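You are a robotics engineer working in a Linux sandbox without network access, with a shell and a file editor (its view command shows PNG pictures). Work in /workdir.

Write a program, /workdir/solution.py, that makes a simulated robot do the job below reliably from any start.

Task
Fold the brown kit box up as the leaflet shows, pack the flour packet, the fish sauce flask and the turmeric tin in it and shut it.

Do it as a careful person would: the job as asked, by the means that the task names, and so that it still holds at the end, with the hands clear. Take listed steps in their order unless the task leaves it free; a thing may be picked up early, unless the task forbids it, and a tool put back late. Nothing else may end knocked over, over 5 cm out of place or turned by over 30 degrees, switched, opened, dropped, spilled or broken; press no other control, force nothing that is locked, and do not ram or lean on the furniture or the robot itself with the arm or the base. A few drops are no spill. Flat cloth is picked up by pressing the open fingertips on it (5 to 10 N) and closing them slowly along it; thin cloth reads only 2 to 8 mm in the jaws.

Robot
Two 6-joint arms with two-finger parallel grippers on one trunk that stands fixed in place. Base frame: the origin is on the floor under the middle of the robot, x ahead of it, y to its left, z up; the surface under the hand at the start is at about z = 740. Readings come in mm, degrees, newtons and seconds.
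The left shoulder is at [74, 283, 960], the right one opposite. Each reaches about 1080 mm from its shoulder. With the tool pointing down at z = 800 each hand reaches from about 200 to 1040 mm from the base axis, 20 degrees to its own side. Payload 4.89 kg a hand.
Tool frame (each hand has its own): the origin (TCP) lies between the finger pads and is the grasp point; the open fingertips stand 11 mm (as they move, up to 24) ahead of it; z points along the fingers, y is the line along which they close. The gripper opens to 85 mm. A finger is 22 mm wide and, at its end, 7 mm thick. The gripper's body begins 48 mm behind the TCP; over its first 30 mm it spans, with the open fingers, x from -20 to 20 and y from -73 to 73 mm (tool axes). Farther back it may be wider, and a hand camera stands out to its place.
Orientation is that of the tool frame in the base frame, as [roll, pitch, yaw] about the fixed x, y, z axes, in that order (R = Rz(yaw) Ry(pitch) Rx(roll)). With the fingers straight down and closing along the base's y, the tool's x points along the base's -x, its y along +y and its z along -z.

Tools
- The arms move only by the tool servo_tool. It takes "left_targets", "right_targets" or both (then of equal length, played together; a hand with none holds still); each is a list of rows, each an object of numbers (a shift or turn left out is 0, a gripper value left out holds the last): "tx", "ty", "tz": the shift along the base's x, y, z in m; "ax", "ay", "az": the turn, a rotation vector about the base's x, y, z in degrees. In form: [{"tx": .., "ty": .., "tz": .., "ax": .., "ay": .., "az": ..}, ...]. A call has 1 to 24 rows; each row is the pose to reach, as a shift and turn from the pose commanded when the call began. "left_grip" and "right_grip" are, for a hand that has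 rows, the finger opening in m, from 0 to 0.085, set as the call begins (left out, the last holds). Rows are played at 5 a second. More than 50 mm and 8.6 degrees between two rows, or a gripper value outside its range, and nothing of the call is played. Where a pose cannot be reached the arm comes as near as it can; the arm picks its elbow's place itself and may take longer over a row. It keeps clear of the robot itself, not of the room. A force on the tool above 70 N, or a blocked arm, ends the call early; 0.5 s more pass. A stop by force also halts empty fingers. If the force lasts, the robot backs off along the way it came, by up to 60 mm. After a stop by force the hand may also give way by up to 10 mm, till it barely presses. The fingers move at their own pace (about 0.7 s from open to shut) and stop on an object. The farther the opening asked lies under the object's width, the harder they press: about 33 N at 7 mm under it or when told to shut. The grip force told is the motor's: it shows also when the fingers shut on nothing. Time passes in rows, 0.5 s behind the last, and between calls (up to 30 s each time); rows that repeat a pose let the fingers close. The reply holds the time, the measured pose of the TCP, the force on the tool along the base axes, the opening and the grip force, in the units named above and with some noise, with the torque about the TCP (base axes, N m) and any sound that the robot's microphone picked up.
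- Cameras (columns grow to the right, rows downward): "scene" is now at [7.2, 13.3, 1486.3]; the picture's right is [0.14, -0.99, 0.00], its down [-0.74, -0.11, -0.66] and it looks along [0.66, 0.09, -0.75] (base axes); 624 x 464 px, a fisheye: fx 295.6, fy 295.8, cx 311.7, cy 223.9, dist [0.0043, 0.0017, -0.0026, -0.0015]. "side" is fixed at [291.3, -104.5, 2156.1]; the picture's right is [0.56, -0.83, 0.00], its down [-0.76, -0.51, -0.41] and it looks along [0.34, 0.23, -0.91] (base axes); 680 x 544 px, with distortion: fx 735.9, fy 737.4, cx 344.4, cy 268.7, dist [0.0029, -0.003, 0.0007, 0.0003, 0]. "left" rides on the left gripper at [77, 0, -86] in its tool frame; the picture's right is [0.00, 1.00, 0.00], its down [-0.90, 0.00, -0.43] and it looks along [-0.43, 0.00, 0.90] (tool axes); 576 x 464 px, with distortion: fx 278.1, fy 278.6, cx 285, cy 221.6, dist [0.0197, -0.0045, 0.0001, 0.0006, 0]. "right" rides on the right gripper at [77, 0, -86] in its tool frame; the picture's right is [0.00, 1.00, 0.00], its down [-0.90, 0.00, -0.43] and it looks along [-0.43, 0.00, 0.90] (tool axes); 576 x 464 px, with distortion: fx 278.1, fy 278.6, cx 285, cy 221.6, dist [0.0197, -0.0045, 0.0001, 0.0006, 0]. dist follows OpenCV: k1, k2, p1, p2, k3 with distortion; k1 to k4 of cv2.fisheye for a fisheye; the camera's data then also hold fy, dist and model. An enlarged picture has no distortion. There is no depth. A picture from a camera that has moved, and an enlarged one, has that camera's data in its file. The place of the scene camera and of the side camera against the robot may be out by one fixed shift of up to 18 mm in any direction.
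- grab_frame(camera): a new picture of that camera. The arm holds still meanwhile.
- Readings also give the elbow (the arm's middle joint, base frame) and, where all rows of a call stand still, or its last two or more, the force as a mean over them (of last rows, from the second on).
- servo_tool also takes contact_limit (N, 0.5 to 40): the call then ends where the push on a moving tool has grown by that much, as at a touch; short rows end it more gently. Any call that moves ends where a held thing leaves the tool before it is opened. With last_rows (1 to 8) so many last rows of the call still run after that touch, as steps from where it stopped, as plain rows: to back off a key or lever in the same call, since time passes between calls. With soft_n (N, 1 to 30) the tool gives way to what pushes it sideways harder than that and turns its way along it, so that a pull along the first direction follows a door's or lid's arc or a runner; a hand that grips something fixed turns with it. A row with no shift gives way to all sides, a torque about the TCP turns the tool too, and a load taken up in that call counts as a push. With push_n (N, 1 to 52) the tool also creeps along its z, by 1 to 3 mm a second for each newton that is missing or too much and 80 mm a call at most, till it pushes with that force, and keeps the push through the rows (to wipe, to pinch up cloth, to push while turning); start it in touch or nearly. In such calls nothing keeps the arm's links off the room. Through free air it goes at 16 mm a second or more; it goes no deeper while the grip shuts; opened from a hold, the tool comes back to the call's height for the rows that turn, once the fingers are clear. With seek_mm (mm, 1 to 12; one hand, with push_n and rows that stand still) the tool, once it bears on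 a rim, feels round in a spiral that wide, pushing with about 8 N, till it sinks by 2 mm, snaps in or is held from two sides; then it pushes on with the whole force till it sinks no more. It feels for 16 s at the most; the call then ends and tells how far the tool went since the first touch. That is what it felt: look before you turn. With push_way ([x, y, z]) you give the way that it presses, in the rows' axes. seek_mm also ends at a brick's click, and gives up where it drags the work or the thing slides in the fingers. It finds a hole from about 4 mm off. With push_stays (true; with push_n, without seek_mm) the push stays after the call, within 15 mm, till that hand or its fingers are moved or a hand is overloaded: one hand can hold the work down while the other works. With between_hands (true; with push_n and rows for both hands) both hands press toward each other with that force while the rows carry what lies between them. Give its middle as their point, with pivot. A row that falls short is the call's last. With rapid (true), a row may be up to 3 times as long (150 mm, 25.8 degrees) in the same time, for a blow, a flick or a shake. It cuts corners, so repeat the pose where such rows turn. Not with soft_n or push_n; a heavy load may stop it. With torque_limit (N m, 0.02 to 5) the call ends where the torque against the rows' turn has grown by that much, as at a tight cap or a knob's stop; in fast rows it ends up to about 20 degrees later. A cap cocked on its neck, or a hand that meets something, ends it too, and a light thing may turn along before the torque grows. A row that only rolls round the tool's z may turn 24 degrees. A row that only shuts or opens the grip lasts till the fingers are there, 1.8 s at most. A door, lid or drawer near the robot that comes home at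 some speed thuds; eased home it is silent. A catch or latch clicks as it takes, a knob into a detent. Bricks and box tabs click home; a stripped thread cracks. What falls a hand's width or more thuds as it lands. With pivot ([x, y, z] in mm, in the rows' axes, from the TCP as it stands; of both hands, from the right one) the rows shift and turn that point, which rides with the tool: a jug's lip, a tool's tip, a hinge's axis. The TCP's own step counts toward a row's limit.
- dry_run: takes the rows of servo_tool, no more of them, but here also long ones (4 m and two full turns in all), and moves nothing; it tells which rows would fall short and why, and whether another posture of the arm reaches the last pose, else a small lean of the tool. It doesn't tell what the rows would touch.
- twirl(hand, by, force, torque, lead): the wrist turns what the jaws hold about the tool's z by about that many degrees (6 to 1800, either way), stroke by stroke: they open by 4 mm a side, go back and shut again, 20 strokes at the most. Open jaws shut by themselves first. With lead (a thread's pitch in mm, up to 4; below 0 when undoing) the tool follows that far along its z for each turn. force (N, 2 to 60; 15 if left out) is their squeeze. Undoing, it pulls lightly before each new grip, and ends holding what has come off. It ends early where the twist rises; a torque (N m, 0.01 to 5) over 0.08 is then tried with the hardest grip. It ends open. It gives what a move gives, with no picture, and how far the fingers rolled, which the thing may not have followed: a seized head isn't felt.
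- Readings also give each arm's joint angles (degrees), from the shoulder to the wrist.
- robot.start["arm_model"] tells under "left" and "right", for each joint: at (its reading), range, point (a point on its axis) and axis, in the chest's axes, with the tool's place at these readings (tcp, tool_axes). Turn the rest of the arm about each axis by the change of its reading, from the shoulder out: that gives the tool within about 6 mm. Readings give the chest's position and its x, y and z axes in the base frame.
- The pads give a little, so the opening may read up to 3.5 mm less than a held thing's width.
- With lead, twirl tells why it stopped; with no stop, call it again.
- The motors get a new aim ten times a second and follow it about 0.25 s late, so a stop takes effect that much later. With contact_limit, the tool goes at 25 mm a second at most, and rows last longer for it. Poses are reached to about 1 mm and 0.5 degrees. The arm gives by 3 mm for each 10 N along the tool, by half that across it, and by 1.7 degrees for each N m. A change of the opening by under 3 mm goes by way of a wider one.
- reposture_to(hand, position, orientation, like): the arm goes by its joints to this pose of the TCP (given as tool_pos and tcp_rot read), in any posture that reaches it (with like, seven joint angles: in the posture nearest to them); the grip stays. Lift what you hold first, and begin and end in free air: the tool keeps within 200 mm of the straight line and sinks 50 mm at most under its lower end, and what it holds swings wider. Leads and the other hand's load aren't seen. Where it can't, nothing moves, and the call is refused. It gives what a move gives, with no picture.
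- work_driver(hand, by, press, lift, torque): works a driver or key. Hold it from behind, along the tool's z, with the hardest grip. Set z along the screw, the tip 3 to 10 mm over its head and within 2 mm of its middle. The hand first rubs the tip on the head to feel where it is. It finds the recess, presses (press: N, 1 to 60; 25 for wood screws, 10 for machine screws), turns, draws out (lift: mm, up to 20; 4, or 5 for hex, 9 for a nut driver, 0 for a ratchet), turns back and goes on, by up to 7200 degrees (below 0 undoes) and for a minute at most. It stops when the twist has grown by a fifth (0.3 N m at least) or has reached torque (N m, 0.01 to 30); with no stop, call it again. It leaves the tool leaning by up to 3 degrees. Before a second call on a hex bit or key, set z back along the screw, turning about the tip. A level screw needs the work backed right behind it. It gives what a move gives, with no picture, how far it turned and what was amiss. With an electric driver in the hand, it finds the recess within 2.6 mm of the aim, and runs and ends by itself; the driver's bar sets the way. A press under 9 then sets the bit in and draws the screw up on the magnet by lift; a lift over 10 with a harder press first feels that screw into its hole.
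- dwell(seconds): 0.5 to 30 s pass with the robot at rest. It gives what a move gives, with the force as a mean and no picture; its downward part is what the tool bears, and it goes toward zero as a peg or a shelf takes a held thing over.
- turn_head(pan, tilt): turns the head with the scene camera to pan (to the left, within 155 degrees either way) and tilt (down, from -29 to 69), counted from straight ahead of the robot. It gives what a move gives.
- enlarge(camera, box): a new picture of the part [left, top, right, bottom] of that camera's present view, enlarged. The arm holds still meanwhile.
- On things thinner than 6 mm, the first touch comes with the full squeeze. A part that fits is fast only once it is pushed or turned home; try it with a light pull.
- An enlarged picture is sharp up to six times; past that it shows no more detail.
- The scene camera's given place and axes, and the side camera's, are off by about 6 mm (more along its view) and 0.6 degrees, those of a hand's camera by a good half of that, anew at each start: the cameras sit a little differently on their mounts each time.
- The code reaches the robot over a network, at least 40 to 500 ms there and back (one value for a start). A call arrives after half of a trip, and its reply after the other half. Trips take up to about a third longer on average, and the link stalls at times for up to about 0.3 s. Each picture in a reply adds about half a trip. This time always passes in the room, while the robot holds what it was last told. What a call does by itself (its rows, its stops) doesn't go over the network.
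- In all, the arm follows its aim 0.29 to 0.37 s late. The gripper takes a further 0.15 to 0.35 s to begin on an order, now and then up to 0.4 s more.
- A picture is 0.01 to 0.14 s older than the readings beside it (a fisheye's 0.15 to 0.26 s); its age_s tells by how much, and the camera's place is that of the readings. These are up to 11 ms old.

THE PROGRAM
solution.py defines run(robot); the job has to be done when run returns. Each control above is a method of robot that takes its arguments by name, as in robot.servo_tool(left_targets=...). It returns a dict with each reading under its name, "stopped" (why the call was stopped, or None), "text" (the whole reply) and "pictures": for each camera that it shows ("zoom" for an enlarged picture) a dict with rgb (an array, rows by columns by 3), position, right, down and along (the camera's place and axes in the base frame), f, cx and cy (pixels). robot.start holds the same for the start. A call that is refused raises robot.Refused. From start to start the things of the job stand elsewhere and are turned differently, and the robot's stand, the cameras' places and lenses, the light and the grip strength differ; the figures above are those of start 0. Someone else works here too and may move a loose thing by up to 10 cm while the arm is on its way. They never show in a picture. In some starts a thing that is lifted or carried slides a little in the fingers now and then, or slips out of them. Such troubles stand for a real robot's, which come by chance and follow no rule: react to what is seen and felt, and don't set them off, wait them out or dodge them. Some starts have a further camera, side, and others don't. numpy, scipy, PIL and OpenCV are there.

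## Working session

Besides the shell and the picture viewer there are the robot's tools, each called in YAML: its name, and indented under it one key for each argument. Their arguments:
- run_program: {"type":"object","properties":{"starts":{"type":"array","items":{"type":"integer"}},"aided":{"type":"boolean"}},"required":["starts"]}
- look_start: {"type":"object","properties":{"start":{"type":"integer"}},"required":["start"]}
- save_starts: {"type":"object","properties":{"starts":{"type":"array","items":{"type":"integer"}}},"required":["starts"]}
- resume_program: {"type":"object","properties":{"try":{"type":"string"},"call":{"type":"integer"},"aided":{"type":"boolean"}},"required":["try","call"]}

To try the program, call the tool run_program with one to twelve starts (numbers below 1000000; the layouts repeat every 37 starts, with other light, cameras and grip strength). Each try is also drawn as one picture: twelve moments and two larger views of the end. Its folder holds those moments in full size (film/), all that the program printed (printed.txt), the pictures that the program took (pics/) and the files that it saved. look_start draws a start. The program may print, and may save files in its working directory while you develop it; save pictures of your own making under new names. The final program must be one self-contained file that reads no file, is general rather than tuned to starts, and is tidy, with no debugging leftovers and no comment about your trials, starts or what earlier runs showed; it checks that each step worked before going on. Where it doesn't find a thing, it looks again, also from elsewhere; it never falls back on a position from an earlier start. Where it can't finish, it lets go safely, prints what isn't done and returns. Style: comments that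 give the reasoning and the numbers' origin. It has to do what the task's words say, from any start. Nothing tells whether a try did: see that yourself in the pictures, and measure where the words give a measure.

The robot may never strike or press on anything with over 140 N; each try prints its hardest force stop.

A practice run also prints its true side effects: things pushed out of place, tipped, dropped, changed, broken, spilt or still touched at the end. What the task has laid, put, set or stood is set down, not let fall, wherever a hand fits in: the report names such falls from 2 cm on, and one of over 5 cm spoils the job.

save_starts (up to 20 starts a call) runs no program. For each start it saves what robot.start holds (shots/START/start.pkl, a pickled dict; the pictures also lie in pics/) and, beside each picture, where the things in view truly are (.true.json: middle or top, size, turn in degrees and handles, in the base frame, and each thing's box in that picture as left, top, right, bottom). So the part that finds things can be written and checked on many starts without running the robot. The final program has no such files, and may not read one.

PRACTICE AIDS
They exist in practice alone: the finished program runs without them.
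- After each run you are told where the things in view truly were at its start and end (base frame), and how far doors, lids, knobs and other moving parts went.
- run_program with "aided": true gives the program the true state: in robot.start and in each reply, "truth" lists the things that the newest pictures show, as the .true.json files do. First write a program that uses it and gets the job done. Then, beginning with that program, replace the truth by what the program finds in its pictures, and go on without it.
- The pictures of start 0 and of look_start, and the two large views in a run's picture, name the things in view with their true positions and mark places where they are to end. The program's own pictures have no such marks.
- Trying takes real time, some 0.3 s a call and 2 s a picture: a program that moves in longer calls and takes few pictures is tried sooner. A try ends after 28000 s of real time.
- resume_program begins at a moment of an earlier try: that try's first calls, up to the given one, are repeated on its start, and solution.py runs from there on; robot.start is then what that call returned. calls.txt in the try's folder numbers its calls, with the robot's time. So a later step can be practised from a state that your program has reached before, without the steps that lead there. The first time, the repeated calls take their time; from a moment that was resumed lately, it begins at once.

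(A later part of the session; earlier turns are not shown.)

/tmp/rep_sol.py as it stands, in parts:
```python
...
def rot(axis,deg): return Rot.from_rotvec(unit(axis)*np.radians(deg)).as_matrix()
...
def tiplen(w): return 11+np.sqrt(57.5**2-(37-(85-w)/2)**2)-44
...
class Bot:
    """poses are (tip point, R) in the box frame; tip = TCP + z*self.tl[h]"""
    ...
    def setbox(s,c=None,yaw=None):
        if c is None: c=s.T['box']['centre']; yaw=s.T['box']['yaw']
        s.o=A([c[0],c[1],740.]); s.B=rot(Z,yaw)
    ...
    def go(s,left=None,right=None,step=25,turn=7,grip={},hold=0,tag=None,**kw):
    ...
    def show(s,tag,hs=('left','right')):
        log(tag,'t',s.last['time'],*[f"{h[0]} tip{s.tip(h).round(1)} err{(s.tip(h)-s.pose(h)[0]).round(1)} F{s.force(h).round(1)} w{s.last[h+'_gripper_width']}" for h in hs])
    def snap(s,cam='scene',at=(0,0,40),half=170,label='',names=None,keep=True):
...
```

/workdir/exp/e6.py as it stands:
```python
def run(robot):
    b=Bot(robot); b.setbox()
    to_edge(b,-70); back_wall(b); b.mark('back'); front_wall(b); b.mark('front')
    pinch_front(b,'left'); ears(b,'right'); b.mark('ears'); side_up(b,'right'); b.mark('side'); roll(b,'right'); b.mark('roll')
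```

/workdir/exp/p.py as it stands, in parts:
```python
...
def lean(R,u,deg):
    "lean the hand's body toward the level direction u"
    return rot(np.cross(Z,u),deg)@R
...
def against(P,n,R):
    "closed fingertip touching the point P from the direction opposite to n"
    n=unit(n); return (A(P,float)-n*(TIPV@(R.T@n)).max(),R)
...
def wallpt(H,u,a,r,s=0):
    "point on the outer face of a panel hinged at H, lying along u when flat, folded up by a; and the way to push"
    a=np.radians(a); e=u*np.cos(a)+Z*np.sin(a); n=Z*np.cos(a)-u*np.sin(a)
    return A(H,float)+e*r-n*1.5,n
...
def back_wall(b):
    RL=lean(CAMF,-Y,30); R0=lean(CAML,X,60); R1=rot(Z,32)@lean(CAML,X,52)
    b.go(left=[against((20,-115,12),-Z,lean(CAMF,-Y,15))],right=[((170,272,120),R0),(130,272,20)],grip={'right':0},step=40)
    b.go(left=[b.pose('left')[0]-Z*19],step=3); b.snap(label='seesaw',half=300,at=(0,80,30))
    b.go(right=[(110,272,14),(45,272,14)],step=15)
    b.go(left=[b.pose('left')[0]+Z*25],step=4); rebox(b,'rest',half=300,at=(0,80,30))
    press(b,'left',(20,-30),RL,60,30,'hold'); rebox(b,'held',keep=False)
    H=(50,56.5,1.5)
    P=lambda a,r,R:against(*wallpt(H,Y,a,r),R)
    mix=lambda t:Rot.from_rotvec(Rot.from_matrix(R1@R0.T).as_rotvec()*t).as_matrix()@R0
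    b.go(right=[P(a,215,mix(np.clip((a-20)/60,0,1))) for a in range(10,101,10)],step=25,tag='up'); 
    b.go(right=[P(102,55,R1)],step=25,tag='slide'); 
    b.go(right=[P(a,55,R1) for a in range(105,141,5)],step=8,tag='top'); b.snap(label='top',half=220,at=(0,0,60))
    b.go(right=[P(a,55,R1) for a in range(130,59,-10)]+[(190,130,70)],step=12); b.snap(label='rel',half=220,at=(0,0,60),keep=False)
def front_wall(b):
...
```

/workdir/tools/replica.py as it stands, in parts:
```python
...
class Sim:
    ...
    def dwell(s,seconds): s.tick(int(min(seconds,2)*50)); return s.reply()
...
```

```bash
cd /workdir; cat tools/replica.py; ls runs; cat runs/015*/log.txt | tail -30
```

```text
"""My own rough MuJoCo stand-in, from my measurements, to design motions offline. usage: replica.py [start] [script] ; env RES=name resumes a saved state"""
import sys,os,pickle,json,glob,runpy,numpy as np,mujoco as mj,cv2,time
from scipy.spatial.transform import Rotation as Rot
from scipy.spatial import ConvexHull
sys.path.insert(0,'/workdir/tools')
from kin import Kin
A=np.array
MU=float(os.environ.get('MU',0.4))
def cr(a,b): return A([a[1]*b[2]-a[2]*b[1],a[2]*b[0]-a[0]*b[2],a[0]*b[1]-a[1]*b[0]])
def mir(P,sx=1,sy=1): return [(x*sx,y*sy) for x,y in P]
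def rect(x0,x1,y0,y1): return [(x0,y0),(x1,y0),(x1,y1),(x0,y1)]
EAR=[(90.5,59.7),(138.5,59.7),(142.8,64.5),(142.8,111.8),(118.2,126.1),(90.5,127.7)]
WING=[(82.5,132.7),(93.5,134.1),(103.4,137.8),(113.9,144.1),(123.8,152.4),(136.6,166.4),(146.4,180),(146.4,211),(82.5,234)]
TUCK=[(77.3,240.5),(77.3,287),(74,296),(67,303.5),(57,307)]
PAN={'':(None,None,None,[rect(-91.5,91.5,-55,55)],0)}
PAN['front wall']=('',(0,-56.5),(-1,0),[rect(-90,90,-129.8,-57)],186)
PAN['back wall']=('',(0,56.5),(1,0),[rect(-90,90,57,129.8)],186)
PAN['lid']=('back wall',(0,130),(1,0),[rect(-82.5,82.5,130.5,240)],164)
PAN['tuck']=('lid',(0,240),(1,0),[TUCK+mir(TUCK,-1)],155)
for n,sx in(('left',-1),('right',1)):
    ax=(0,-sx)
    PAN[n+' front ear']=('front wall',(90*sx,0),ax,[mir(EAR,sx,-1)],68)
    PAN[n+' back ear']=('back wall',(90*sx,0),ax,[mir(EAR,sx)],68)
    PAN[n+' outer wall']=('',(93.5*sx,0),ax,[mir(rect(94,166.7,-58,58),sx)],116)
    PAN[n+' wall top']=(n+' outer wall',(166.7*sx,0),ax,[mir(rect(167.2,172.8,-54.3,54.3),sx)],109)
    PAN[n+' inner wall']=(n+' wall top',(173.2*sx,0),ax,[mir([(173.7,-54),(244.3,-51),(244.3,51),(173.7,54)],sx)],108)
    PAN[n+' lid wing']=('lid',(82*sx,0),ax,[mir(WING,sx)],101)
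def link(w):
    s=(37-(85-w)/2)/57.5; a=np.arcsin(37/57.5)-np.arcsin(s); dz=57.5*np.sqrt(1-s*s)-44
    kn=A([30.6+31.5*np.cos(a)+4.1*np.sin(a),54.9+31.5*np.sin(a)-4.1*np.cos(a)-138.4])
    return dz,kn
def f(v): return ' '.join('%.6g'%x for x in np.ravel(v))
def build(T):
    assets=[];n=[0]
    def mesh(V,**k):
        n[0]+=1; assets.append(f'<mesh name="m{n[0]}" vertex="{f(A(V)/1000)}"/>')
        return f'<geom type="mesh" mesh="m{n[0]}" '+' '.join(f'{a}="{b}"' for a,b in k.items())+'/>'
    def pan(name):
        par,piv,ax,polys,L=PAN[name]
        if par is None:
            b=T['brown kit box']; s=f'<body name="box" pos="{b["centre"][0]/1e3} {b["centre"][1]/1e3} .7415" euler="0 0 {b["yaw"]}"><freejoint/>'
        else: s=f'<body name="{name}"><joint name="{name}" pos="{piv[0]/1e3} {piv[1]/1e3} 0" axis="{ax[0]} {ax[1]} 0" damping="{L*1.5e-5}" armature="2e-5"/>'
        for P in polys: s+=mesh([(x,y,z) for x,y in P for z in(-1.5,1.5)],density=160,rgba='.75 .57 .33 1',friction=MU,contype=1,conaffinity=7)
        return s+''.join(pan(c) for c in PAN if PAN[c][0]==name)+'</body>'
    W=pan('')
    for nm,m,col in(('flour packet',.05,'.9 .8 .1 1'),('fish sauce flask',.04,'.5 .1 .1 1'),('turmeric tin',.03,'.9 .4 .1 1')):
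        t=T[nm]; sx,sy,sz=A(t['size'])/2
        P=rect(-sx,sx,-sy,sy) if 'tin' not in nm else [(sx*np.cos(a),sx*np.sin(a)) for a in np.arange(16)*np.pi/8]
        W+=f'<body name="{nm}" pos="{t["centre"][0]/1e3} {t["centre"][1]/1e3} {.74+sz/1e3}" euler="0 0 {t["yaw"]}"><freejoint/>'+mesh([(x,y,z) for x,y in P for z in(-sz,sz)],mass=m,rgba=col,friction=.5,contype=1,conaffinity=7)+'</body>'
    eq='';act=''
    for h,ct in(('left',2),('right',4)):
        k=dict(contype=ct,conaffinity=0,friction=.4,mass=1e-4,rgba='.25 .25 .25 1')
        kk=' '.join(f'{a}="{b}"' for a,b in k.items())
        circ=lambda r,z:[(r*np.cos(a),r*np.sin(a),z) for a in np.arange(12)*np.pi/6]
        box=lambda x0,x1,y,z0,z1:[(a,b,c) for a in(x0,x1) for b in(-y,y) for c in(z0,z1)]
        W+=f'<body name="{h}_m" mocap="true"/><body name="{h}" gravcomp="1"><freejoint name="{h}"/><inertial pos="0 0 0" mass="2" diaginertia=".02 .02 .02"/><site name="{h}"/>'
        W+=mesh(box(-15,15,18,-64,-65)+box(-22,22,40,-78,-90)+circ(38,-104)+circ(42,-142),name=h+'_base',**k)+mesh(circ(40,-142)+circ(42,-290),name=h+'_wrist',**k)
        Rc=A([[0,-.9,-.43],[1,0,0],[0,-.43,.9]])
        W+=mesh([A([77,0,-86])+Rc@A(p) for p in box(-21,21,12,-30,0)],name=h+'_cam',**k)+mesh([(77,y,-110) for y in(-7,7)]+[(85,y,-112) for y in(-7,7)]+[(35,y,z) for y in(-7,7) for z in(-128,-138)],name=h+'_bracket',**k)+mesh(box(-62,-38,21,-108,-146),name=h+'_bbox',**k)
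        for s in(1,-1):
            W+=f'<geom name="{h}_spring{s}" type="box" size=".0195 .005 .029" {kk}/><geom name="{h}_coupler{s}" type="box" size=".0115 .0065 .029" {kk}/><geom name="{h}_driver{s}" type="box" size=".006 .0065 .02" {kk}/>'
            W+=f'<body name="{h}{s}" gravcomp="1"><joint name="{h}{s}" type="slide" axis="0 {s} 0" damping="60" armature=".3"/><joint name="{h}z{s}" type="slide" axis="0 0 1" stiffness="100000" damping="400" armature=".5"/>'
            W+=mesh([(x,s*y,z) for x in(-11,11) for y in(0,3) for z in(11,-26)],name=f'{h}_pad{s}',**dict(k,friction=.9,rgba='.7 .7 .7 1'))
            W+=mesh([(x,s*y,z+11) for x in(-11,11) for y,z in((1,-1.7),(7,-1.7),(10,-15),(11,-34),(1,-34))],name=f'{h}_back{s}',**k)
            W+=mesh([(x,s*y,z+11) for x in(-13.5,13.5) for y,z in((2,-38),(11,-32),(30,-46),(31,-55),(2,-50))],name=f'{h}_foll{s}',**k)+'</body>'
            act+=f'<position name="{h}{s}" joint="{h}{s}" kp="9000" forcerange="-33 33"/>'
        W+='</body>'
        eq+=f'<weld body1="{h}_m" body2="{h}" solref="-2500 -100" solimp=".5 .5 .001" torquescale="1.6"/><joint joint1="{h}1" joint2="{h}-1"/>'
    return f'''<mujoco><option timestep=".0025" tolerance="1e-6" iterations="30" integrator="implicitfast" cone="elliptic" impratio="60"><flag multiccd="enable"/></option><default><geom solref=".005 1" solimp=".95 .99 .0005"/></default><asset>{"".join(assets)}</asset>
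<worldbody><geom name="table" type="box" size=".4 .9 .015" pos=".949 0 .725" friction=".35" rgba=".25 .4 .55 1" contype="1" conaffinity="7"/>{W}</worldbody><equality>{eq}</equality><actuator>{act}</actuator></mujoco>'''
class Refused(Exception): pass
class Sim:
    Refused=Refused; replica=True
    def __init__(s,n=0):
        s.start=pickle.load(open(f'/workdir/shots/{n}/start.pkl','rb')); T={}
        for g in glob.glob(f'/workdir/shots/{n}/pics/*.true.json'):
            for t in json.load(open(g))['things']: T[t['name']]=t
        if 'BOX' in os.environ: x,y,a=eval(os.environ['BOX']); T['brown kit box'].update(centre=[x,y,741],yaw=a)
        s.T=T; s.m=m=mj.MjModel.from_xml_string(build(T)); s.d=d=mj.MjData(m)
        s.K={h:Kin(s.start['arm_model'][h]) for h in('left','right')}
        s.names=[k for k in PAN if k]; s.ja=A([m.joint(k).qposadr[0] for k in s.names]); s.jid=A([m.joint(k).id for k in s.names]); s.M0=A([PAN[k][4] for k in s.names])*.2/186
        S=s.S=dict(hi=np.zeros(len(s.names)),lo=np.zeros(len(s.names)),q={h:s.K[h].at.copy() for h in s.K},cmd={},aim={},w={},wt={},stay={},latch={},n=0)
        for h in s.K:
            S['cmd'][h]=S['aim'][h]=(A(s.start[h+'_tool_pos']),Rot.from_euler('xyz',s.start[h+'_tcp_rot'],degrees=True)); S['w'][h]=S['wt'][h]=85.
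            a=m.joint(h).qposadr[0]; d.qpos[a:a+3]=S['cmd'][h][0]/1e3; d.qpos[a+3:a+7]=S['cmd'][h][1].as_quat(scalar_first=True)
            for k in(1,-1): d.joint(f'{h}{k}').qpos=.0425
        s.hand={h:[g for g in range(m.ngeom) if m.geom(g).name.startswith(h+'_')] for h in s.K}; s.gh={g:h for h in s.K for g in s.hand[h]}
        s.bb=d.body('box'); s.inner=[(k,sx,d.body(k+' inner wall')) for k,sx in(('left',-1),('right',1))]
        s.seen={}; s.snd=[]; s.faces={}; s.warn=set(); s.peak=0
        s.tick(5); s.start.update(s.reply()); s.start['truth']=s.truth()
    def save(s,name,extra=None):
        st=np.zeros(mj.mj_stateSize(s.m,mj.mjtState.mjSTATE_INTEGRATION)); mj.mj_getState(s.m,s.d,st,mj.mjtState.mjSTATE_INTEGRATION); pickle.dump((st,s.S,extra),open(f'/tmp/st_{name}.pkl','wb'))
    def load(s,name):
        st,s.S,extra=pickle.load(open(f'/tmp/st_{name}.pkl','rb')); mj.mj_setState(s.m,s.d,st,mj.mjtState.mjSTATE_INTEGRATION); s.tick(1); s.start.update(s.reply()); s.start['truth']=s.truth(); return extra
    def force(s,h):
        F=np.zeros(3);M=np.zeros(3); o=np.zeros(6); d=s.d; p=d.body(h).xpos
        for i in range(d.ncon):
            c=d.contact[i]
            for g,og,sg in((c.geom2,c.geom1,1),(c.geom1,c.geom2,-1)):
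                if s.gh.get(g)==h:
                    mj.mj_contactForce(s.m,d,i,o); v=sg*(c.frame.reshape(3,3).T@o[:3]); F+=v; M+=cr(c.pos-p,v)
                    k=(s.m.geom(g).name.rstrip('-1').replace('left_','L').replace('right_','R'),s.m.body(s.m.geom_bodyid[og]).name)
                    if o[0]>.05: s.seen[k]=max(s.seen.get(k,0),o[0])
        s.peak=max(s.peak,np.linalg.norm(F))
        return F,M
    def tick(s,n=1):
        m,d,S=s.m,s.d,s.S
        for _ in range(n):  # 20 ms
            th=np.degrees(d.qpos[s.ja]); S['hi']=np.maximum(S['hi'],th); S['lo']=np.minimum(S['lo'],th)
            rest=.58*(np.maximum(0,S['hi']-7)+np.minimum(0,S['lo']+7)); span=np.maximum(np.maximum(S['hi']-rest,rest-S['lo']*0-rest),8); span=np.maximum(span,np.abs(th-rest))
            m.jnt_stiffness[s.jid]=s.M0*(1+.2*np.exp(-((S['hi']-18)/20)**2))/np.radians(span); m.qpos_spring[s.ja]=np.radians(rest)
            for i,h in enumerate(s.K):
                if h in S['stay']:
                    way,N=S['stay'][h]; p,R=S['aim'][h]; e=N+s.force(h)[0]@way; p=p+way*np.clip(e*1.5,-25,25)*.02; S['aim'][h]=(p,R); S['cmd'][h]=(p,R)
                S['w'][h]+=np.clip(S['wt'][h]-S['w'][h],-2.4,2.4); w=np.clip(d.joint(h+'1').qpos[0]*2e3,0,85); dz,kn=link(w)
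                for k in(1,-1):
                    d.actuator(f'{h}{k}').ctrl=S['w'][h]/2e3; m.qpos_spring[m.joint(f'{h}z{k}').qposadr[0]]=dz/1e3
                    for nm,a,b in(('spring',A([13.2,-77.5]),A([w/2+7.6,dz-33.5])),('coupler',kn,A([w/2+25.6,dz-40])),('driver',A([30.6,-83.5]),kn)):
                        g=m.geom(f'{h}_{nm}{k}'); c=(a+b)/2e3; g.pos=[0,k*c[0],c[1]]; t=-np.arctan2(k*(b-a)[0],(b-a)[1]); g.quat=[np.cos(t/2),np.sin(t/2),0,0]; m.geom_sameframe[g.id]=0
            for j in range(4):
                for i,h in enumerate(s.K):
                    p,R=S['aim'][h]; q=R.as_quat(scalar_first=True)
                    if d.time==0: d.mocap_pos[i]=p/1e3; d.mocap_quat[i]=q
                    if q@d.mocap_quat[i]<0: q=-q
                    d.mocap_pos[i]+=(p/1e3-d.mocap_pos[i])*.08; q=d.mocap_quat[i]+(q-d.mocap_quat[i])*.08; d.mocap_quat[i]=q/np.linalg.norm(q)
                f0=s.bb; s.lf={}
                for k,sx,b in s.inner:
                    if S['hi'][s.names.index(k+' inner wall')]<30: continue
                    R0=f0.xmat.reshape(3,3); tip=b.xpos+b.xmat.reshape(3,3)@A([.2445*sx,0,0]); e=(R0.T@(tip-f0.xpos))*1e3-[87*sx,0,1.9]
                    if k not in S['latch'] and abs(e[0])<1.5 and abs(e[2])<2: S['latch'][k]=1; s.snd.append('sound: click')
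                    if k in S['latch']:
                        F=-R0@np.clip(e*[1,0,1],-8,8)*.35; d.xfrc_applied[b.id]=np.r_[F,cr(tip-b.xipos,F)]; s.lf[k]=np.r_[-F,cr(tip-f0.xipos,-F)]
                    else: d.xfrc_applied[b.id]=0
                d.xfrc_applied[f0.id]=sum(s.lf.values()) if s.lf else 0
                mj.mj_step(m,d,2)
    lf={}
    def truth(s):
        d=s.d; out=[]
        for nm,bn in(('brown kit box','box'),('flour packet',)*2,('fish sauce flask',)*2,('turmeric tin',)*2):
            b=d.body(bn); R=b.xmat.reshape(3,3); out.append(dict(name=nm,centre=(b.xpos*1e3).round(1).tolist(),yaw=round(float(np.degrees(np.arctan2(R[1,0],R[0,0]))),1),tilt=round(float(np.degrees(np.arccos(min(1,R[2,2])))),1),size=s.T[nm]['size']))
        return out+[dict(name='brown kit box '+k,now=round(float(np.degrees(d.qpos[a])),1)) for k,a in zip(s.names,s.ja)]
    def reply(s,stopped=None):
        r=dict(time=round(s.d.time,1),stopped=stopped)
        for h in s.K:
            b=s.d.body(h); F,M=s.force(h); w=s.d.joint(h+'1').qpos[0]*2e3
            r.update({h+'_tool_pos':(b.xpos*1e3).tolist(),h+'_tcp_rot':Rot.from_matrix(b.xmat.reshape(3,3)).as_euler('xyz',degrees=True).tolist(),h+'_force':F.tolist(),h+'_moment':M.tolist(),h+'_gripper_width':round(w,1),h+'_grasp_force':abs(s.d.actuator(h+'1').force[0]),h+'_joint angles':np.insert(s.S['q'][h],2,0).tolist()})
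        r['text']='\n'.join(['time']+s.snd+sorted(s.warn)+(['  ~ '+' '.join(f'{a}/{b.replace(" ","_")}:{v:.0f}' for (a,b),v in s.seen.items() if v>.3 and not('pad' in a and v<30))] if any(v>.3 and not('pad' in a and v<30) for (a,b),v in s.seen.items()) else [])); s.snd=[]; s.seen={}; s.warn=set()
        return r
    def arms(s):
        segs={}
        for h in s.K:
            t,R,P,Ax=s.K[h].fk(s.S['q'][h]); z=R[:,2]
            segs[h]=[(P[2]-Ax[2]*0,P[3],42),(P[3],P[4],42),(P[4]-Ax[4]*0,P[5],42),(P[5]-z*20,t-z*100,44),(t-z*80-R[:,1]*50,t-z*80+R[:,1]*50,22),(t-z*60,t+z*10,14),(t+R@A([80,0,-98]),t+R@A([50,0,-125]),24),(t+R@A([-45,0,-127]),t+R@A([-40,0,-127]),26)]
        return segs
    def check(s):
        g=s.arms(); u=np.linspace(0,1,9)[:,None]; pts={h:(np.vstack([a+(b-a)*u for a,b,r in g[h]]),np.repeat([r for a,b,r in g[h]],9)) for h in g}
        D=np.linalg.norm(pts['left'][0][:,None]-pts['right'][0],axis=2)-pts['left'][1][:,None]-pts['right'][1]; i,j=np.unravel_index(D.argmin(),D.shape)
        if D.min()<float(os.environ.get('GAP',20)): s.warn={w for w in s.warn if not w.startswith('ARMS') or float(w.split()[1])<D.min()}; 
        if D.min()<float(os.environ.get('GAP',20)) and not any(w.startswith('ARMS') for w in s.warn): s.warn.add(f'ARMS {D.min():.0f} parts {i//9} {j//9}')
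        for h in g:
            P,r=pts[h][0][:36],pts[h][1][:36]; c=(np.hypot(np.maximum(P[:,0]-float(os.environ.get('SLAB',180)),0),np.maximum(P[:,2]-797,0))-r).min()
            if c<15: s.warn={w for w in s.warn if not w.startswith('SLAB')}|{f'SLAB {h} {c:.0f}'}
            if ((pts[h][0][:27,2]-pts[h][1][:27]<760)&(pts[h][0][:27,0]+pts[h][1][:27]>540)).any(): s.warn.add('ARM LOW '+h)
    def servo_tool(s,**k):
        S=s.S; S['n']+=1; hs=[h for h in s.K if k.get(h+'_targets')]; c0={}; F0={}; creep={}; way={}
        s.tick(5)
        for h in hs:
            S['stay'].pop(h,None); c0[h]=S['cmd'][h]; F0[h]=s.force(h)[0]; creep[h]=0
            if h+'_grip' in k: S['wt'][h]=k[h+'_grip']*1e3
            assert len(k[h+'_targets'])<=24
        stop=None; N=len(k[hs[0]+'_targets']); prev={h:(np.zeros(3),Rot.identity()) for h in hs}
        for i in range(N+2):
            cur={}
            for h in hs:
                r=k[h+'_targets'][min(i,N-1)]; cur[h]=t,v=A([r.get(a,0) for a in('tx','ty','tz')])*1e3,Rot.from_rotvec([r.get(a,0) for a in('ax','ay','az')],degrees=True)
                assert np.linalg.norm(t-prev[h][0])<=50.01 and np.degrees((v*prev[h][1].inv()).magnitude())<=8.61
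                if 'pivot' in k: raise NotImplementedError
                q,e=s.K[h].ik(c0[h][0]+t,(v*c0[h][1]).as_matrix(),S['q'][h]); g=s.K[h].rng
                if e>1 or (q<g[:,0]+3).any() or (q>g[:,1]-3).any() or np.abs(q-S['q'][h]).max()>25: s.warn={w for w in s.warn if not w.startswith('IK '+h)}|{f'IK {h} {q.round()} {e:.0f}'}
                S['q'][h]=q
            s.check()
            n=10 if 'contact_limit' not in k else max(10,int(max(np.linalg.norm(cur[h][0]-prev[h][0]) for h in hs)/.5))
            for j in range(1,n+1):
                for h in hs:
                    t=prev[h][0]+(cur[h][0]-prev[h][0])*j/n; R=Rot.from_rotvec((cur[h][1]*prev[h][1].inv()).as_rotvec()*j/n)*prev[h][1]*c0[h][1]
                    F=s.force(h)[0] if j%2==0 or 'push_n' in k or 'contact_limit' in k else F0[h]
                    if 'push_n' in k:
                        way[h]=A(k['push_way']) if 'push_way' in k else R.as_matrix()[:,2]; e=k['push_n']+F@way[h]
                        creep[h]=creep[h]+way[h]*(np.clip(e*1.5,-25,25) if abs(F@way[h])>.3 else 16)*.02
                    S['aim'][h]=S['cmd'][h]=(c0[h][0]+t+creep[h],R)
                    if np.linalg.norm(F)>70: stop='force stop'
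                    if 'contact_limit' in k and np.linalg.norm(F-F0[h])>k['contact_limit'] and np.linalg.norm(cur[h][0])>0: stop='touch'
                if stop: break
                s.tick()
            if stop:
                for h in hs: b=s.d.body(h); S['aim'][h]=S['cmd'][h]=(b.xpos*1e3,S['cmd'][h][1])
                break
            prev=cur
        s.tick(5)
        if k.get('push_stays'):
            for h in hs: S['stay'][h]=(way[h],k['push_n'])
        return s.reply(stop)
    def dwell(s,seconds): s.tick(int(min(seconds,2)*50)); return s.reply()
    def turn_head(s,pan,tilt): return s.reply()
    def render(s,c,W,H):
        m,d=s.m,s.d; zb=np.zeros((H,W),'f4'); im=np.full((H,W,3),(170,165,150),'u1'); B=A([c['right'],c['down'],c['along']]); L=A([.3,.5,.8])
        for g in range(0,m.ngeom):
            if g not in s.faces:
                V=m.mesh_vert[m.mesh_vertadr[m.geom_dataid[g]]:][:m.mesh_vertnum[m.geom_dataid[g]]] if m.geom_type[g]==7 else A([(a,b,e) for a in(-1,1) for b in(-1,1) for e in(-1,1)])*m.geom_size[g]
                hull=ConvexHull(V); E=np.unique(hull.equations.round(3),axis=0); s.faces[g]=(A(V,float),[(e[:3],np.where(np.abs(V@e[:3]+e[3]-(V@e[:3]+e[3]).max())<2e-4)[0]) for e in E])
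            V,Fc=s.faces[g]; R=d.geom_xmat[g].reshape(3,3); Q=((V@R.T+d.geom_xpos[g])*1e3-c['position'])@B.T
            if g==0:
                u,v=np.meshgrid((np.arange(W)-c['cx'])/c['f'],(np.arange(H)-c['cy'])/c['f']); D=np.stack([u,v,0*u+1],-1)@B; t=(740-c['position'][2])/D[...,2]; ok=(t>0)&(c['position'][0]+t*D[...,0]>549); zb[ok]=1/t[ok]; im[ok]=(64,100,140); continue
            if Q[:,2].min()<5: continue
            uv=Q[:,:2]/Q[:,2:]*c['f']+[c['cx'],c['cy']]
            for nrm,ix in Fc:
                nw=R@nrm; nc=B@nw; dd=nc@Q[ix[0]]
                if dd>=0 or len(ix)<3: continue
                P=cv2.convexHull((uv[ix]*16).astype('i4')); x0,y0=np.clip(uv[ix].min(0).astype(int)-1,0,[W,H]); x1,y1=np.clip(uv[ix].max(0).astype(int)+2,0,[W,H])
                if x1<=x0 or y1<=y0: continue
                k=np.zeros((y1-y0,x1-x0),'u1'); P=P-[x0*16,y0*16]; cv2.fillConvexPoly(k,P.astype('i4'),2,8,4); cv2.polylines(k,[P.astype('i4')],True,1,1,8,4)
                iz=(nc[0]*(np.arange(x0,x1)[None]-c['cx'])/c['f']+nc[1]*(np.arange(y0,y1)[:,None]-c['cy'])/c['f']+nc[2])/dd; iz=np.minimum(iz,1/Q[ix,2].min())
                ok=(k>0)&(iz>zb[y0:y1,x0:x1]); zb[y0:y1,x0:x1][ok]=iz[ok]; im[y0:y1,x0:x1][ok]=(m.geom_rgba[g,:3]*255*(.7+.3*nw@L))[None]*(k[ok][:,None]/2)
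        return im
    def view(s,at,frm,half=170):
        al=(at-frm)/np.linalg.norm(at-frm); rt=np.cross(al,[0,0,1]); rt/=np.linalg.norm(rt)
        return s.render(dict(position=frm,right=rt,down=np.cross(al,rt),along=al,f=260*np.linalg.norm(at-frm)/half,cx=260,cy=195),520,390)
    def grab_frame(s,camera):
        c=dict(s.start['pictures'][camera])
        if camera in s.K:
            b=s.d.body(camera); R=b.xmat.reshape(3,3); c.update(position=b.xpos*1e3+R@[77,0,-86],right=R@[0,1,0],down=R@[-.9029,0,-.43],along=R@[-.43,0,.9029]); c['dist']=np.zeros(5); c['rgb']=s.render(c,576,464)
        return dict(s.reply(),pictures={camera:c},truth=s.truth())
    def enlarge(s,camera,box):
        c=dict(s.start['pictures'][camera]); z=624/(box[2]-box[0]); c.update(f=c['f']*z,cx=(c['cx']-box[0])*z,cy=(c['cy']-box[1])*z); c['rgb']=s.render(c,624,464)
        return dict(s.reply(),pictures={'zoom':c},truth=s.truth())
if __name__=='__main__':
    os.makedirs('/tmp/rep',exist_ok=True); os.chdir('/tmp/rep'); [os.remove(x) for x in glob.glob('sheet*')]
    t=time.time(); r=Sim(int(sys.argv[1]) if len(sys.argv)>1 else 0)
    try: runpy.run_path(sys.argv[2] if len(sys.argv)>2 else '/workdir/solution.py')['run'](r)
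    finally: print('replica',r.S['n'],'calls',round(r.d.time),'s; real',round(time.time()-t),'peak',round(r.peak))
003_start0
004_start0
005_start0
006_start0
007_start0
008_start0
009_start0
010_start0
011_start0
012_start0
013_start0
014_start0
015_start0
   >> stopped in row 6 (left hand): touch 
hold t 8.4 l tip[ 0.3 10.2  4.6] err[0. 0. 0.] F[-2.3 -1.3 14.1] w62.5
drag t 11.8 l tip[  0.3 -57.9   1.1] err[0. 0. 0.] F[-0.2  4.6 12.7] w63.6
   >> stopped in row 2 (left hand): the held thing left the tool; the commanded pose is now the measured one 
  snap 0 edge {} box ([623.0, 67.0, 741.0], -89.0, 0)
  snap 0 seesaw {'bwall': -0.7, 'fwall': -3.8} box ([622.0, 68.0, 753.0], -89.0, 8)
  snap 1 rest {'fwall': -1.2} box ([621.0, 69.0, 751.0], -88.0, 7)
   >> stopped in row 5 (left hand): touch 
hold t 31.2 l tip[ 20.8 -28.4   7.2] err[0. 0. 0.] F[-1.4 -1.1 30.7] w62.1
  snap 2 held {'bwall': 7.9, 'fwall': 1.3, 'lid': 5.6} box ([621.0, 69.0, 741.0], -88.0, 0)
up t 36.8 r tip[ 49.9  26.2 213.1] err[-0.1 -1.4 -1.6] F[0.1 0.9 0.8] w0.1
slide t 39.0 r tip[51.8 53.  55.8] err[ 1.8  0.  -1.1] F[0.5 2.6 2.2] w0.1
top t 41.4 r tip[51.4 22.5 45.9] err[1.4 2.8 2.6] F[-0.2 10.2  3. ] w0.1
  snap 2 top {'bwall': 133.2, 'fwall': 1.2, 'lid': -11.7} box ([621.0, 69.0, 741.0], -88.0, 0)
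  snap 3 rel {'bwall': 60.9, 'fwall': 1.2, 'rlwing': 1.4} box ([621.0, 69.0, 741.0], -88.0, 0)
===== back t 46.6
   >> stopped in row 5 (left hand): the held thing left the tool; the commanded pose is now the measured one 
   >>  ["right hand out of reach, approached as far as the arm can: row 16 (row 16: the arm would meet the robot's body; short by 8.0 mm and 3.0 degrees)"]
OFF t 52.3 l tip[ 20.  -28.6  35. ] err[-0.7 -0.2 -2.3] F[-0.2 -0.6  0.5] w59.4 r tip[  63.2 -169.5  -14.9] err[13.2 20.5 10.1] F[-0.1  0.1 -0.4] w0.1
  snap 3 OFF {'bwall': 60.8, 'fwall': 1.2, 'rlwing': 1.4} box ([621.0, 69.0, 741.0], -88.0, 0)
```

View /workdir/start0/pics/000_scene.png

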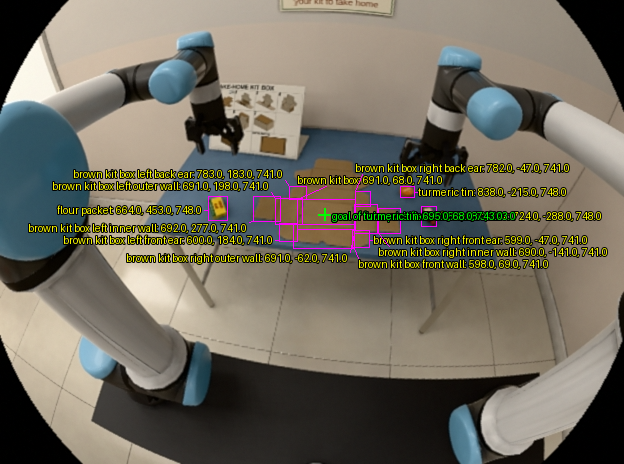

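```bash
cd /workdir; python3 - <<'E'
s=open('exp/p.py').read()
s=s.replace("""tag='top'); b.snap(label='top',half=220,at=(0,0,60))
""","""tag='top'); b.snap(label='top',half=220,at=(0,0,60),keep=False)
    b.r.dwell(seconds=12); b.snap(label='top',half=220,at=(0,0,60))
""")
open('exp/p.py','w').write(s)
E
./mk exp/p.py exp/e6.py
```

```text
IK call 14 right [ 6. 81.  1. 64. 36. 69.] 13
IK call 14 right [ 6. 79.  1. 60. 38. 65.] 13
IK call 14 right [ 7. 79. -1. 56. 39. 62.] 11
IK call 14 right [ 7. 76.  2. 55. 41. 59.] 9
mock ok 54 calls 129 s
```

run_program:
  starts: [0]
  aided: true

```text
start 0: the program ran to its end; ended at 165 s after 86 calls; force stops 0; side effects: kit front is still touched; picture: runs/016_start0/film.png
truly, at the start (base frame, mm): brown kit box middle [691.0, 68.0, 741.0], turned -90.0 degrees; flour packet middle [664.0, 453.0, 748.0], turned -146.0 degrees; brown kit box inside top [695.0, 68.0, 743.0], turned -90.0 degrees; fish sauce flask middle [724.0, -288.0, 748.0], turned -164.0 degrees; turmeric tin middle [838.0, -215.0, 748.0], turned -55.0 degrees; brown kit box left inner wall middle [692.0, 277.0, 741.0], turned to 0.0 degrees (shut 90.0, open 0.0); brown kit box right front ear middle [599.0, -47.0, 741.0], turned to -0.0 degrees (shut 90.0, open 0.0); brown kit box left wall top middle [692.0, 238.0, 741.0], turned to 0.0 degrees (shut 90.0, open 0.0); brown kit box right inner wall middle [690.0, -141.0, 741.0], turned to 0.0 degrees (shut 90.0, open 0.0); brown kit box left front ear middle [600.0, 184.0, 741.0], turned to -0.0 degrees (shut 90.0, open 0.0); brown kit box right wall top middle [691.0, -102.0, 741.0], turned to 0.0 degrees (shut 90.0, open 0.0); brown kit box left outer wall middle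 [691.0, 198.0, 741.0], turned to -0.0 degrees (shut 90.0, open 0.0); brown kit box right outer wall middle [691.0, -62.0, 741.0], turned to -0.0 degrees (shut 90.0, open 0.0); brown kit box front wall middle [598.0, 69.0, 741.0], turned to -0.0 degrees (shut 90.0, open 0.0); brown kit box left back ear middle [783.0, 183.0, 741.0], turned to 0.0 degrees (shut 90.0, open 0.0); brown kit box right back ear middle [782.0, -47.0, 741.0], turned to 0.0 degrees (shut 90.0, open 0.0)
truly, at the end (base frame, mm): brown kit box middle [626.0, 66.0, 741.0], turned -89.0 degrees; flour packet middle [664.0, 453.0, 748.0], turned -146.0 degrees; brown kit box inside top [630.0, 66.0, 743.0], turned -89.0 degrees; fish sauce flask middle [724.0, -288.0, 748.0], turned -164.0 degrees; turmeric tin middle [838.0, -215.0, 748.0], turned -55.0 degrees; brown kit box front wall middle [569.0, 65.0, 778.0], turned to 89.0 degrees (shut 90.0, open 0.0); brown kit box left front ear middle [567.0, 180.0, 777.0], turned to 0.1 degrees (shut 90.0, open 0.0); brown kit box left outer wall middle [624.0, 196.0, 742.0], turned to 0.3 degrees (shut 90.0, open 0.0); brown kit box back wall middle [699.0, 68.0, 774.0], turned to 64.0 degrees (shut 90.0, open 0.0); brown kit box right front ear middle [596.0, -25.0, 777.0], turned to 87.9 degrees (shut 90.0, open 0.0); brown kit box left wall top middle [623.0, 236.0, 742.0], turned to 1.1 degrees (shut 90.0, open 0.0); brown kit box left back ear middle [696.0, 183.0, 773.0], turned to 0.1 degrees (shut 90.0, open 0.0); brown kit box right wall top middle [629.0, -74.0, 801.0], turned to 32.3 degrees (shut 90.0, open 0.0); brown kit box right inner wall middle [629.0, -43.0, 823.0], turned to 66.9 degrees (shut 90.0, open 0.0); brown kit box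 left inner wall middle [622.0, 275.0, 744.0], turned to 1.1 degrees (shut 90.0, open 0.0); brown kit box lid middle [739.0, 69.0, 856.0], turned to -0.3 degrees (shut 90.0, open 0.0)
truly, parts that move: brown kit box left inner wall turns from 90 (shut) to 0 (open) degrees: 0 at the start, 0 to 1.7 on the way, 1.1 at the end; brown kit box right front ear turns from 90 (shut) to 0 (open) degrees: -0 at the start, -0 to 168 on the way, 87.9 at the end; brown kit box left wall top turns from 90 (shut) to 0 (open) degrees: 0 at the start, 0 to 2 on the way, 1.1 at the end; brown kit box right inner wall turns from 90 (shut) to 0 (open) degrees: 0 at the start, 0 to 115.4 on the way, 66.9 at the end; brown kit box left front ear turns from 90 (shut) to 0 (open) degrees: -0 at the start, -0 to 0.3 on the way, 0.1 at the end; brown kit box right wall top turns from 90 (shut) to 0 (open) degrees: 0 at the start, -0.1 to 61.7 on the way, 32.3 at the end; brown kit box left outer wall turns from 90 (shut) to 0 (open) degrees: -0 at the start, -0.1 to 2.3 on the way, 0.3 at the end; brown kit box right outer wall turns from 90 (shut) to 0 (open) degrees: -0 at the start, -0 to 90.4 on the way, 89.2 at the end
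```

```bash
cd /workdir; ./last; ls L
```

```text
/workdir/runs/016_start0
   >> stopped in row 6 (left hand): touch 
hold t 8.6 l tip[ 0.2 10.3  4.7] err[0. 0. 0.] F[-2.2 -1.3 14. ] w62.5
drag t 11.9 l tip[  0.3 -57.4   0.9] err[0. 0. 0.] F[ 0.1  5.5 13. ] w63.6
   >> stopped in row 1 (left hand): the held thing left the tool; the commanded pose is now the measured one 
  snap 0 edge {} box ([624.0, 67.0, 741.0], -90.0, 0)
  snap 0 seesaw {'bwall': -0.7, 'fwall': -3.9} box ([623.0, 67.0, 753.0], -89.0, 7)
  snap 1 rest {'fwall': -1.1} box ([623.0, 68.0, 752.0], -89.0, 7)
   >> stopped in row 5 (left hand): touch 
hold t 31.3 l tip[ 21.6 -29.    6.8] err[0. 0. 0.] F[-0.9 -0.7 28.7] w62.6
  snap 2 held {'bwall': 7.9, 'fwall': 1.3, 'lid': 5.6} box ([624.0, 68.0, 741.0], -89.0, 0)
up t 36.1 r tip[ 50.4  26.  213.7] err[ 0.4 -1.6 -1. ] F[0.2 0.4 1.7] w0.0
slide t 38.2 r tip[52.4 53.  55.8] err[ 2.4 -0.  -1.1] F[0.  1.9 0.8] w0.0
top t 40.6 r tip[52.3 22.3 46.6] err[2.3 2.5 3.3] F[-1.   9.7  2. ] w0.0
  snap 2 top {'bwall': 132.5, 'fwall': 1.3, 'lid': -10.6} box ([624.0, 68.0, 741.0], -89.0, 0)
  snap 2 top {'bwall': 132.6, 'fwall': 1.2, 'lid': -10.9} box ([623.0, 68.0, 741.0], -89.0, 0)
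  snap 3 rel {'bwall': 74.6, 'fwall': 1.2, 'rlwing': 1.5} box ([623.0, 68.0, 741.0], -89.0, 0)
===== back t 59.5
   >> stopped in row 1 (left hand): the held thing left the tool; the commanded pose is now the measured one 
  snap 3  {'bwall': 74.6, 'fwall': 1.2, 'rlwing': 1.5} box ([623.0, 68.0, 741.0], -89.0, 0)
   >> stopped in row 5 (left hand): touch 
hold t 74.3 l tip[-14.   15.1   1.5] err[0. 0. 0.] F[-1.8 -6.9 25.4] w62.2
a120 t 79.9 r tip[ 49.2 -37.6  55.7] err[-0.8 -2.1  1.7] F[ 0.1 -3.  -1.7] w0.0
  snap 3 a120 {'bwall': 73.6, 'fwall': 115.2} box ([625.0, 67.0, 741.0], -89.0, 0)
   >> stopped in row 3 (left hand): the held thing left the tool; the commanded pose is now the measured one 
  snap 4 rel {'bwall': 73.6, 'fwall': 57.3, 'rlwing': 1.4} box ([625.0, 67.0, 741.0], -89.0, 0)
===== front t 89.1
pinch t 98.4 l tip[-40.9 -54.2  52.4] err[0. 0. 0.] F[-0.6  2.5 11.4] w3.1
  snap 4 pinched {'bwall': 70.3, 'fwall': 88.3} box ([629.0, 67.0, 741.0], -89.0, 0)
swept t 110.3 r tip[60.6 37.9 16.7] err[-2.2 -2.   1.8] F[ 0.7 -0.4 -0.2] w0.0
  snap 4 swept {'bwall': 67.5, 'fwall': 88.6, 'rbear': 153.1, 'rlwing': 1.3} box ([628.0, 67.0, 741.0], -89.0, 0)
  snap 5 rel {'bwall': 67.4, 'fwall': 88.8, 'rbear': 80.0, 'rlwing': 1.3} box ([628.0, 67.0, 741.0], -89.0, 0)
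swept t 123.0 r tip[ 61.2 -41.7  16.6] err[-1.7 -1.7  1.7] F[ 1.3  1.6 -0.5] w0.0
  snap 5 swept {'bwall': 67.2, 'fwall': 88.9, 'rbear': 95.5, 'rfear': 168.0} box ([628.0, 67.0, 741.0], -89.0, 0)
  snap 6 rel {'bwall': 64.6, 'fwall': 89.1, 'rbear': 80.0, 'rfear': 87.9} box ([628.0, 67.0, 741.0], -89.0, 0)
===== ears t 126.6
  snap 6 lifted {'bwall': 65.3, 'fwall': 69.2, 'liwall': 1.7, 'lowall': 2.3, 'lwtop': 2.0, 'rfear': 87.9} box ([625.0, 68.0, 762.0], -88.0, 8)
down t 136.2 l tip[-41.4 -60.3  52.3] err[0. 0. 0.] F[-2.1  0.4 12.3] w2.9
  snap 7  {'bwall': 65.5, 'fwall': 89.3, 'lwtop': 1.1, 'rbear': 80.0, 'rfear': 87.9, 'riwall': 7.9, 'rowall': 14.7, 'rwtop': 8.6} box ([626.0, 67.0, 741.0], -89.0, 0)
a90 t 140.4 r tip[ 99.5 -11.8 139.5] err[-2.4 -1.8  2. ] F[ 1.7 -0.5  0.5] w0.0
  snap 7 side {'bwall': 63.4, 'fwall': 89.3, 'lwtop': 1.1, 'rbear': 88.1, 'rfear': 89.3, 'riwall': 5.3, 'rlwing': 1.3, 'rowall': 87.1, 'rwtop': 5.9} box ([626.0, 67.0, 741.0], -89.0, 0)
===== side t 140.4
r130 t 144.2 r tip[ 87.3  -2.2 124.1] err[-2.5 -2.2  1.4] F[ 0.7  0.5 -0.4] w60.5
  snap 8 r130 {'bwall': 63.4, 'fwall': 89.3, 'rbear': 90.9, 'rfear': 90.1, 'riwall': 13.9, 'rlwing': 1.3, 'rowall': 90.3, 'rwtop': 28.4} box ([626.0, 67.0, 741.0], -89.0, 0)
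r160 t 145.8 r tip[67.5 -2.5 99.6] err[-1.8 -2.5  0.9] F[ 1.4 -0.9  1.3] w60.5
  snap 9 r160 {'bwall': 63.4, 'fwall': 89.3, 'rbear': 93.4, 'rfear': 90.1, 'riwall': 13.8, 'rlwing': 1.3, 'rowall': 90.3, 'rwtop': 55.9} box ([626.0, 67.0, 741.0], -89.0, 0)
down t 148.0 r tip[66.7 -2.4 41.5] err[-1.3 -2.4  1.5] F[ 0.2 -0.   1.8] w60.5
  snap 10 down {'bwall': 63.5, 'fwall': 89.3, 'rbear': 94.4, 'rfear': 90.0, 'riwall': 63.9, 'rlwing': 1.3, 'rowall': 90.3, 'rwtop': 61.7} box ([626.0, 67.0, 741.0], -89.0, 0)
w46 t 149.6 r tip[71.7 -2.3 41.3] err[-1.3 -2.3  1.3] F[2.7 1.2 2.3] w46.5
  snap 11 w46 {'bwall': 63.5, 'fwall': 89.3, 'rbear': 92.6, 'rfear': 89.5, 'riwall': 74.4, 'rlwing': 1.3, 'rowall': 89.8, 'rwtop': 59.3} box ([626.0, 67.0, 741.0], -89.0, 0)
   >> stopped in row 3 (right hand): the held thing left the tool; the commanded pose is now the measured one 
w32 t 153.1 r tip[79.7  0.5 40.4] err[-0.3  0.5  0.4] F[ 0.9 -1.9  1.9] w32.7
  snap 11 w32 {'bwall': 63.5, 'fwall': 89.2, 'rbear': 89.1, 'rfear': 89.4, 'riwall': 94.7, 'rlwing': 1.3, 'rowall': 88.7, 'rwtop': 52.7} box ([626.0, 67.0, 741.0], -89.0, 0)
w20 t 155.3 r tip[84.4 -0.6 39.9] err[-1.6 -0.6 -0.1] F[-4.3 -0.   0.1] w23.7
  snap 11 w20 {'bwall': 63.5, 'fwall': 89.1, 'lwtop': 1.1, 'rbear': 89.1, 'rfear': 89.5, 'riwall': 110.0, 'rlwing': 1.3, 'rowall': 89.2, 'rwtop': 47.5} box ([626.0, 66.0, 741.0], -89.0, 0)
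w4 t 156.8 r tip[87.5 -1.  39.7] err[-3.5 -1.  -0.3] F[-9.6 -1.5 -1.1] w19.7
  snap 11 w4 {'bwall': 63.6, 'fwall': 89.0, 'lwtop': 1.1, 'rbear': 89.3, 'rfear': 89.5, 'riwall': 115.4, 'rlwing': 1.3, 'rowall': 89.6, 'rwtop': 47.0} box ([626.0, 65.0, 741.0], -89.0, 0)
pressed t 159.7 r tip[87.8 -0.9 39.4] err[0. 0. 0.] F[-6.4 -4.7 12.3] w19.8
  snap 12 pressed {'bwall': 63.9, 'fwall': 88.8, 'lwtop': 1.1, 'rbear': 89.3, 'rfear': 89.5, 'riwall': 115.2, 'rlwing': 1.2, 'rowall': 89.6, 'rwtop': 48.0} box ([626.0, 65.0, 741.0], -89.0, 0)
  snap 12 rolled {'bwall': 64.0, 'fwall': 89.0, 'liwall': 1.1, 'lwtop': 1.1, 'rfear': 87.9, 'riwall': 66.9, 'rwtop': 32.3} box ([626.0, 66.0, 741.0], -89.0, 0)
===== roll t 164.6
calls.txt
film
film.png
log.txt
pics
printed.txt
replies.txt
sheet0.jpg
sheet1.jpg
solution.py
```

View /workdir/L/sheet0.jpg

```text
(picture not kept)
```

View /workdir/L/sheet1.jpg

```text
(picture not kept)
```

```bash
cd /workdir
cut -c1-110 L/calls.txt | head -40
cat > exp/t1.py <<'E'
def run(robot):
    b=Bot(robot); b.setbox([623.5,68],-89); b.w['right']=0; b.w['left']=60
    R1=rot(Z,32)@lean(CAML,X,52); H=(50,56.5,1.5)
    P=lambda a,r=55,R=R1:against(*wallpt(H,Y,a,r),R)
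    p,R=P(140); b.cmd['right']=(b.o+b.B@p-(b.B@R)[:,2]*tiplen(0),b.B@R)
    def S(l): b.snap(label=l+' t%.0f'%b.r.dwell(seconds=.5)['time'],half=220,at=(0,0,60),keep=False)
    def rel(l):
        b.go(right=[P(a) for a in range(130,59,-10)],step=12); S(l)
    def up(): b.go(right=[P(a) for a in range(70,141,10)],step=12,tag='top')
    for _ in range(2): b.r.dwell(seconds=15); b.last=b.r.dwell(seconds=1); b.show('dw')
    S('top'); rel('30s')
    b.r.dwell(seconds=20); S('recover 20')
    up()
    for _ in range(2): b.r.dwell(seconds=29); b.last=b.r.dwell(seconds=1); b.show('dw')
    S('top'); rel('90s')
    for _ in range(2): up(); rel('quick')
E
./mk exp/p.py exp/t1.py
```

```text
1 2.6 s servo_tool
2 4.3 s servo_tool
3 6.2 s servo_tool
4 8.6 s servo_tool
5 11.9 s servo_tool
6 13.1 s servo_tool
7 14.1 s servo_tool
8 14.2 s enlarge
9 18.6 s servo_tool
10 20.8 s servo_tool
11 20.9 s enlarge
12 23.2 s servo_tool
13 25.4 s servo_tool
14 25.5 s enlarge
15 27.3 s servo_tool
16 28.9 s servo_tool
17 31.3 s servo_tool
18 31.4 s enlarge
19 36.1 s servo_tool
20 38.2 s servo_tool
21 40.6 s servo_tool
22 40.7 s enlarge
23 53.4 s dwell
24 53.5 s enlarge
25 59.5 s servo_tool
26 59.6 s enlarge
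27 60.9 s servo_tool
28 61.9 s servo_tool
29 68.0 s servo_tool
30 68.1 s enlarge
31 70.3 s servo_tool
32 71.9 s servo_tool
33 74.3 s servo_tool
34 79.9 s servo_tool
35 80.0 s enlarge
36 83.9 s servo_tool
37 85.0 s servo_tool
38 86.6 s servo_tool
39 89.1 s servo_tool
40 89.2 s enlarge
    ~~~~^^^^^^^^^^^^^^^^^^^^^^^^^^^^^^^^^^^^^^^^^^^^^^^^^
  File "/workdir/solution.py", line 84, in go
    if np.linalg.norm(s.tip(h)-s.pose(h)[0])>20: s.show('OFF'); s.snap(label='OFF',half=400); raise RuntimeError('off')
                                                                                              ^^^^^^^^^^^^^^^^^^^^^^^^^
RuntimeError: off
```

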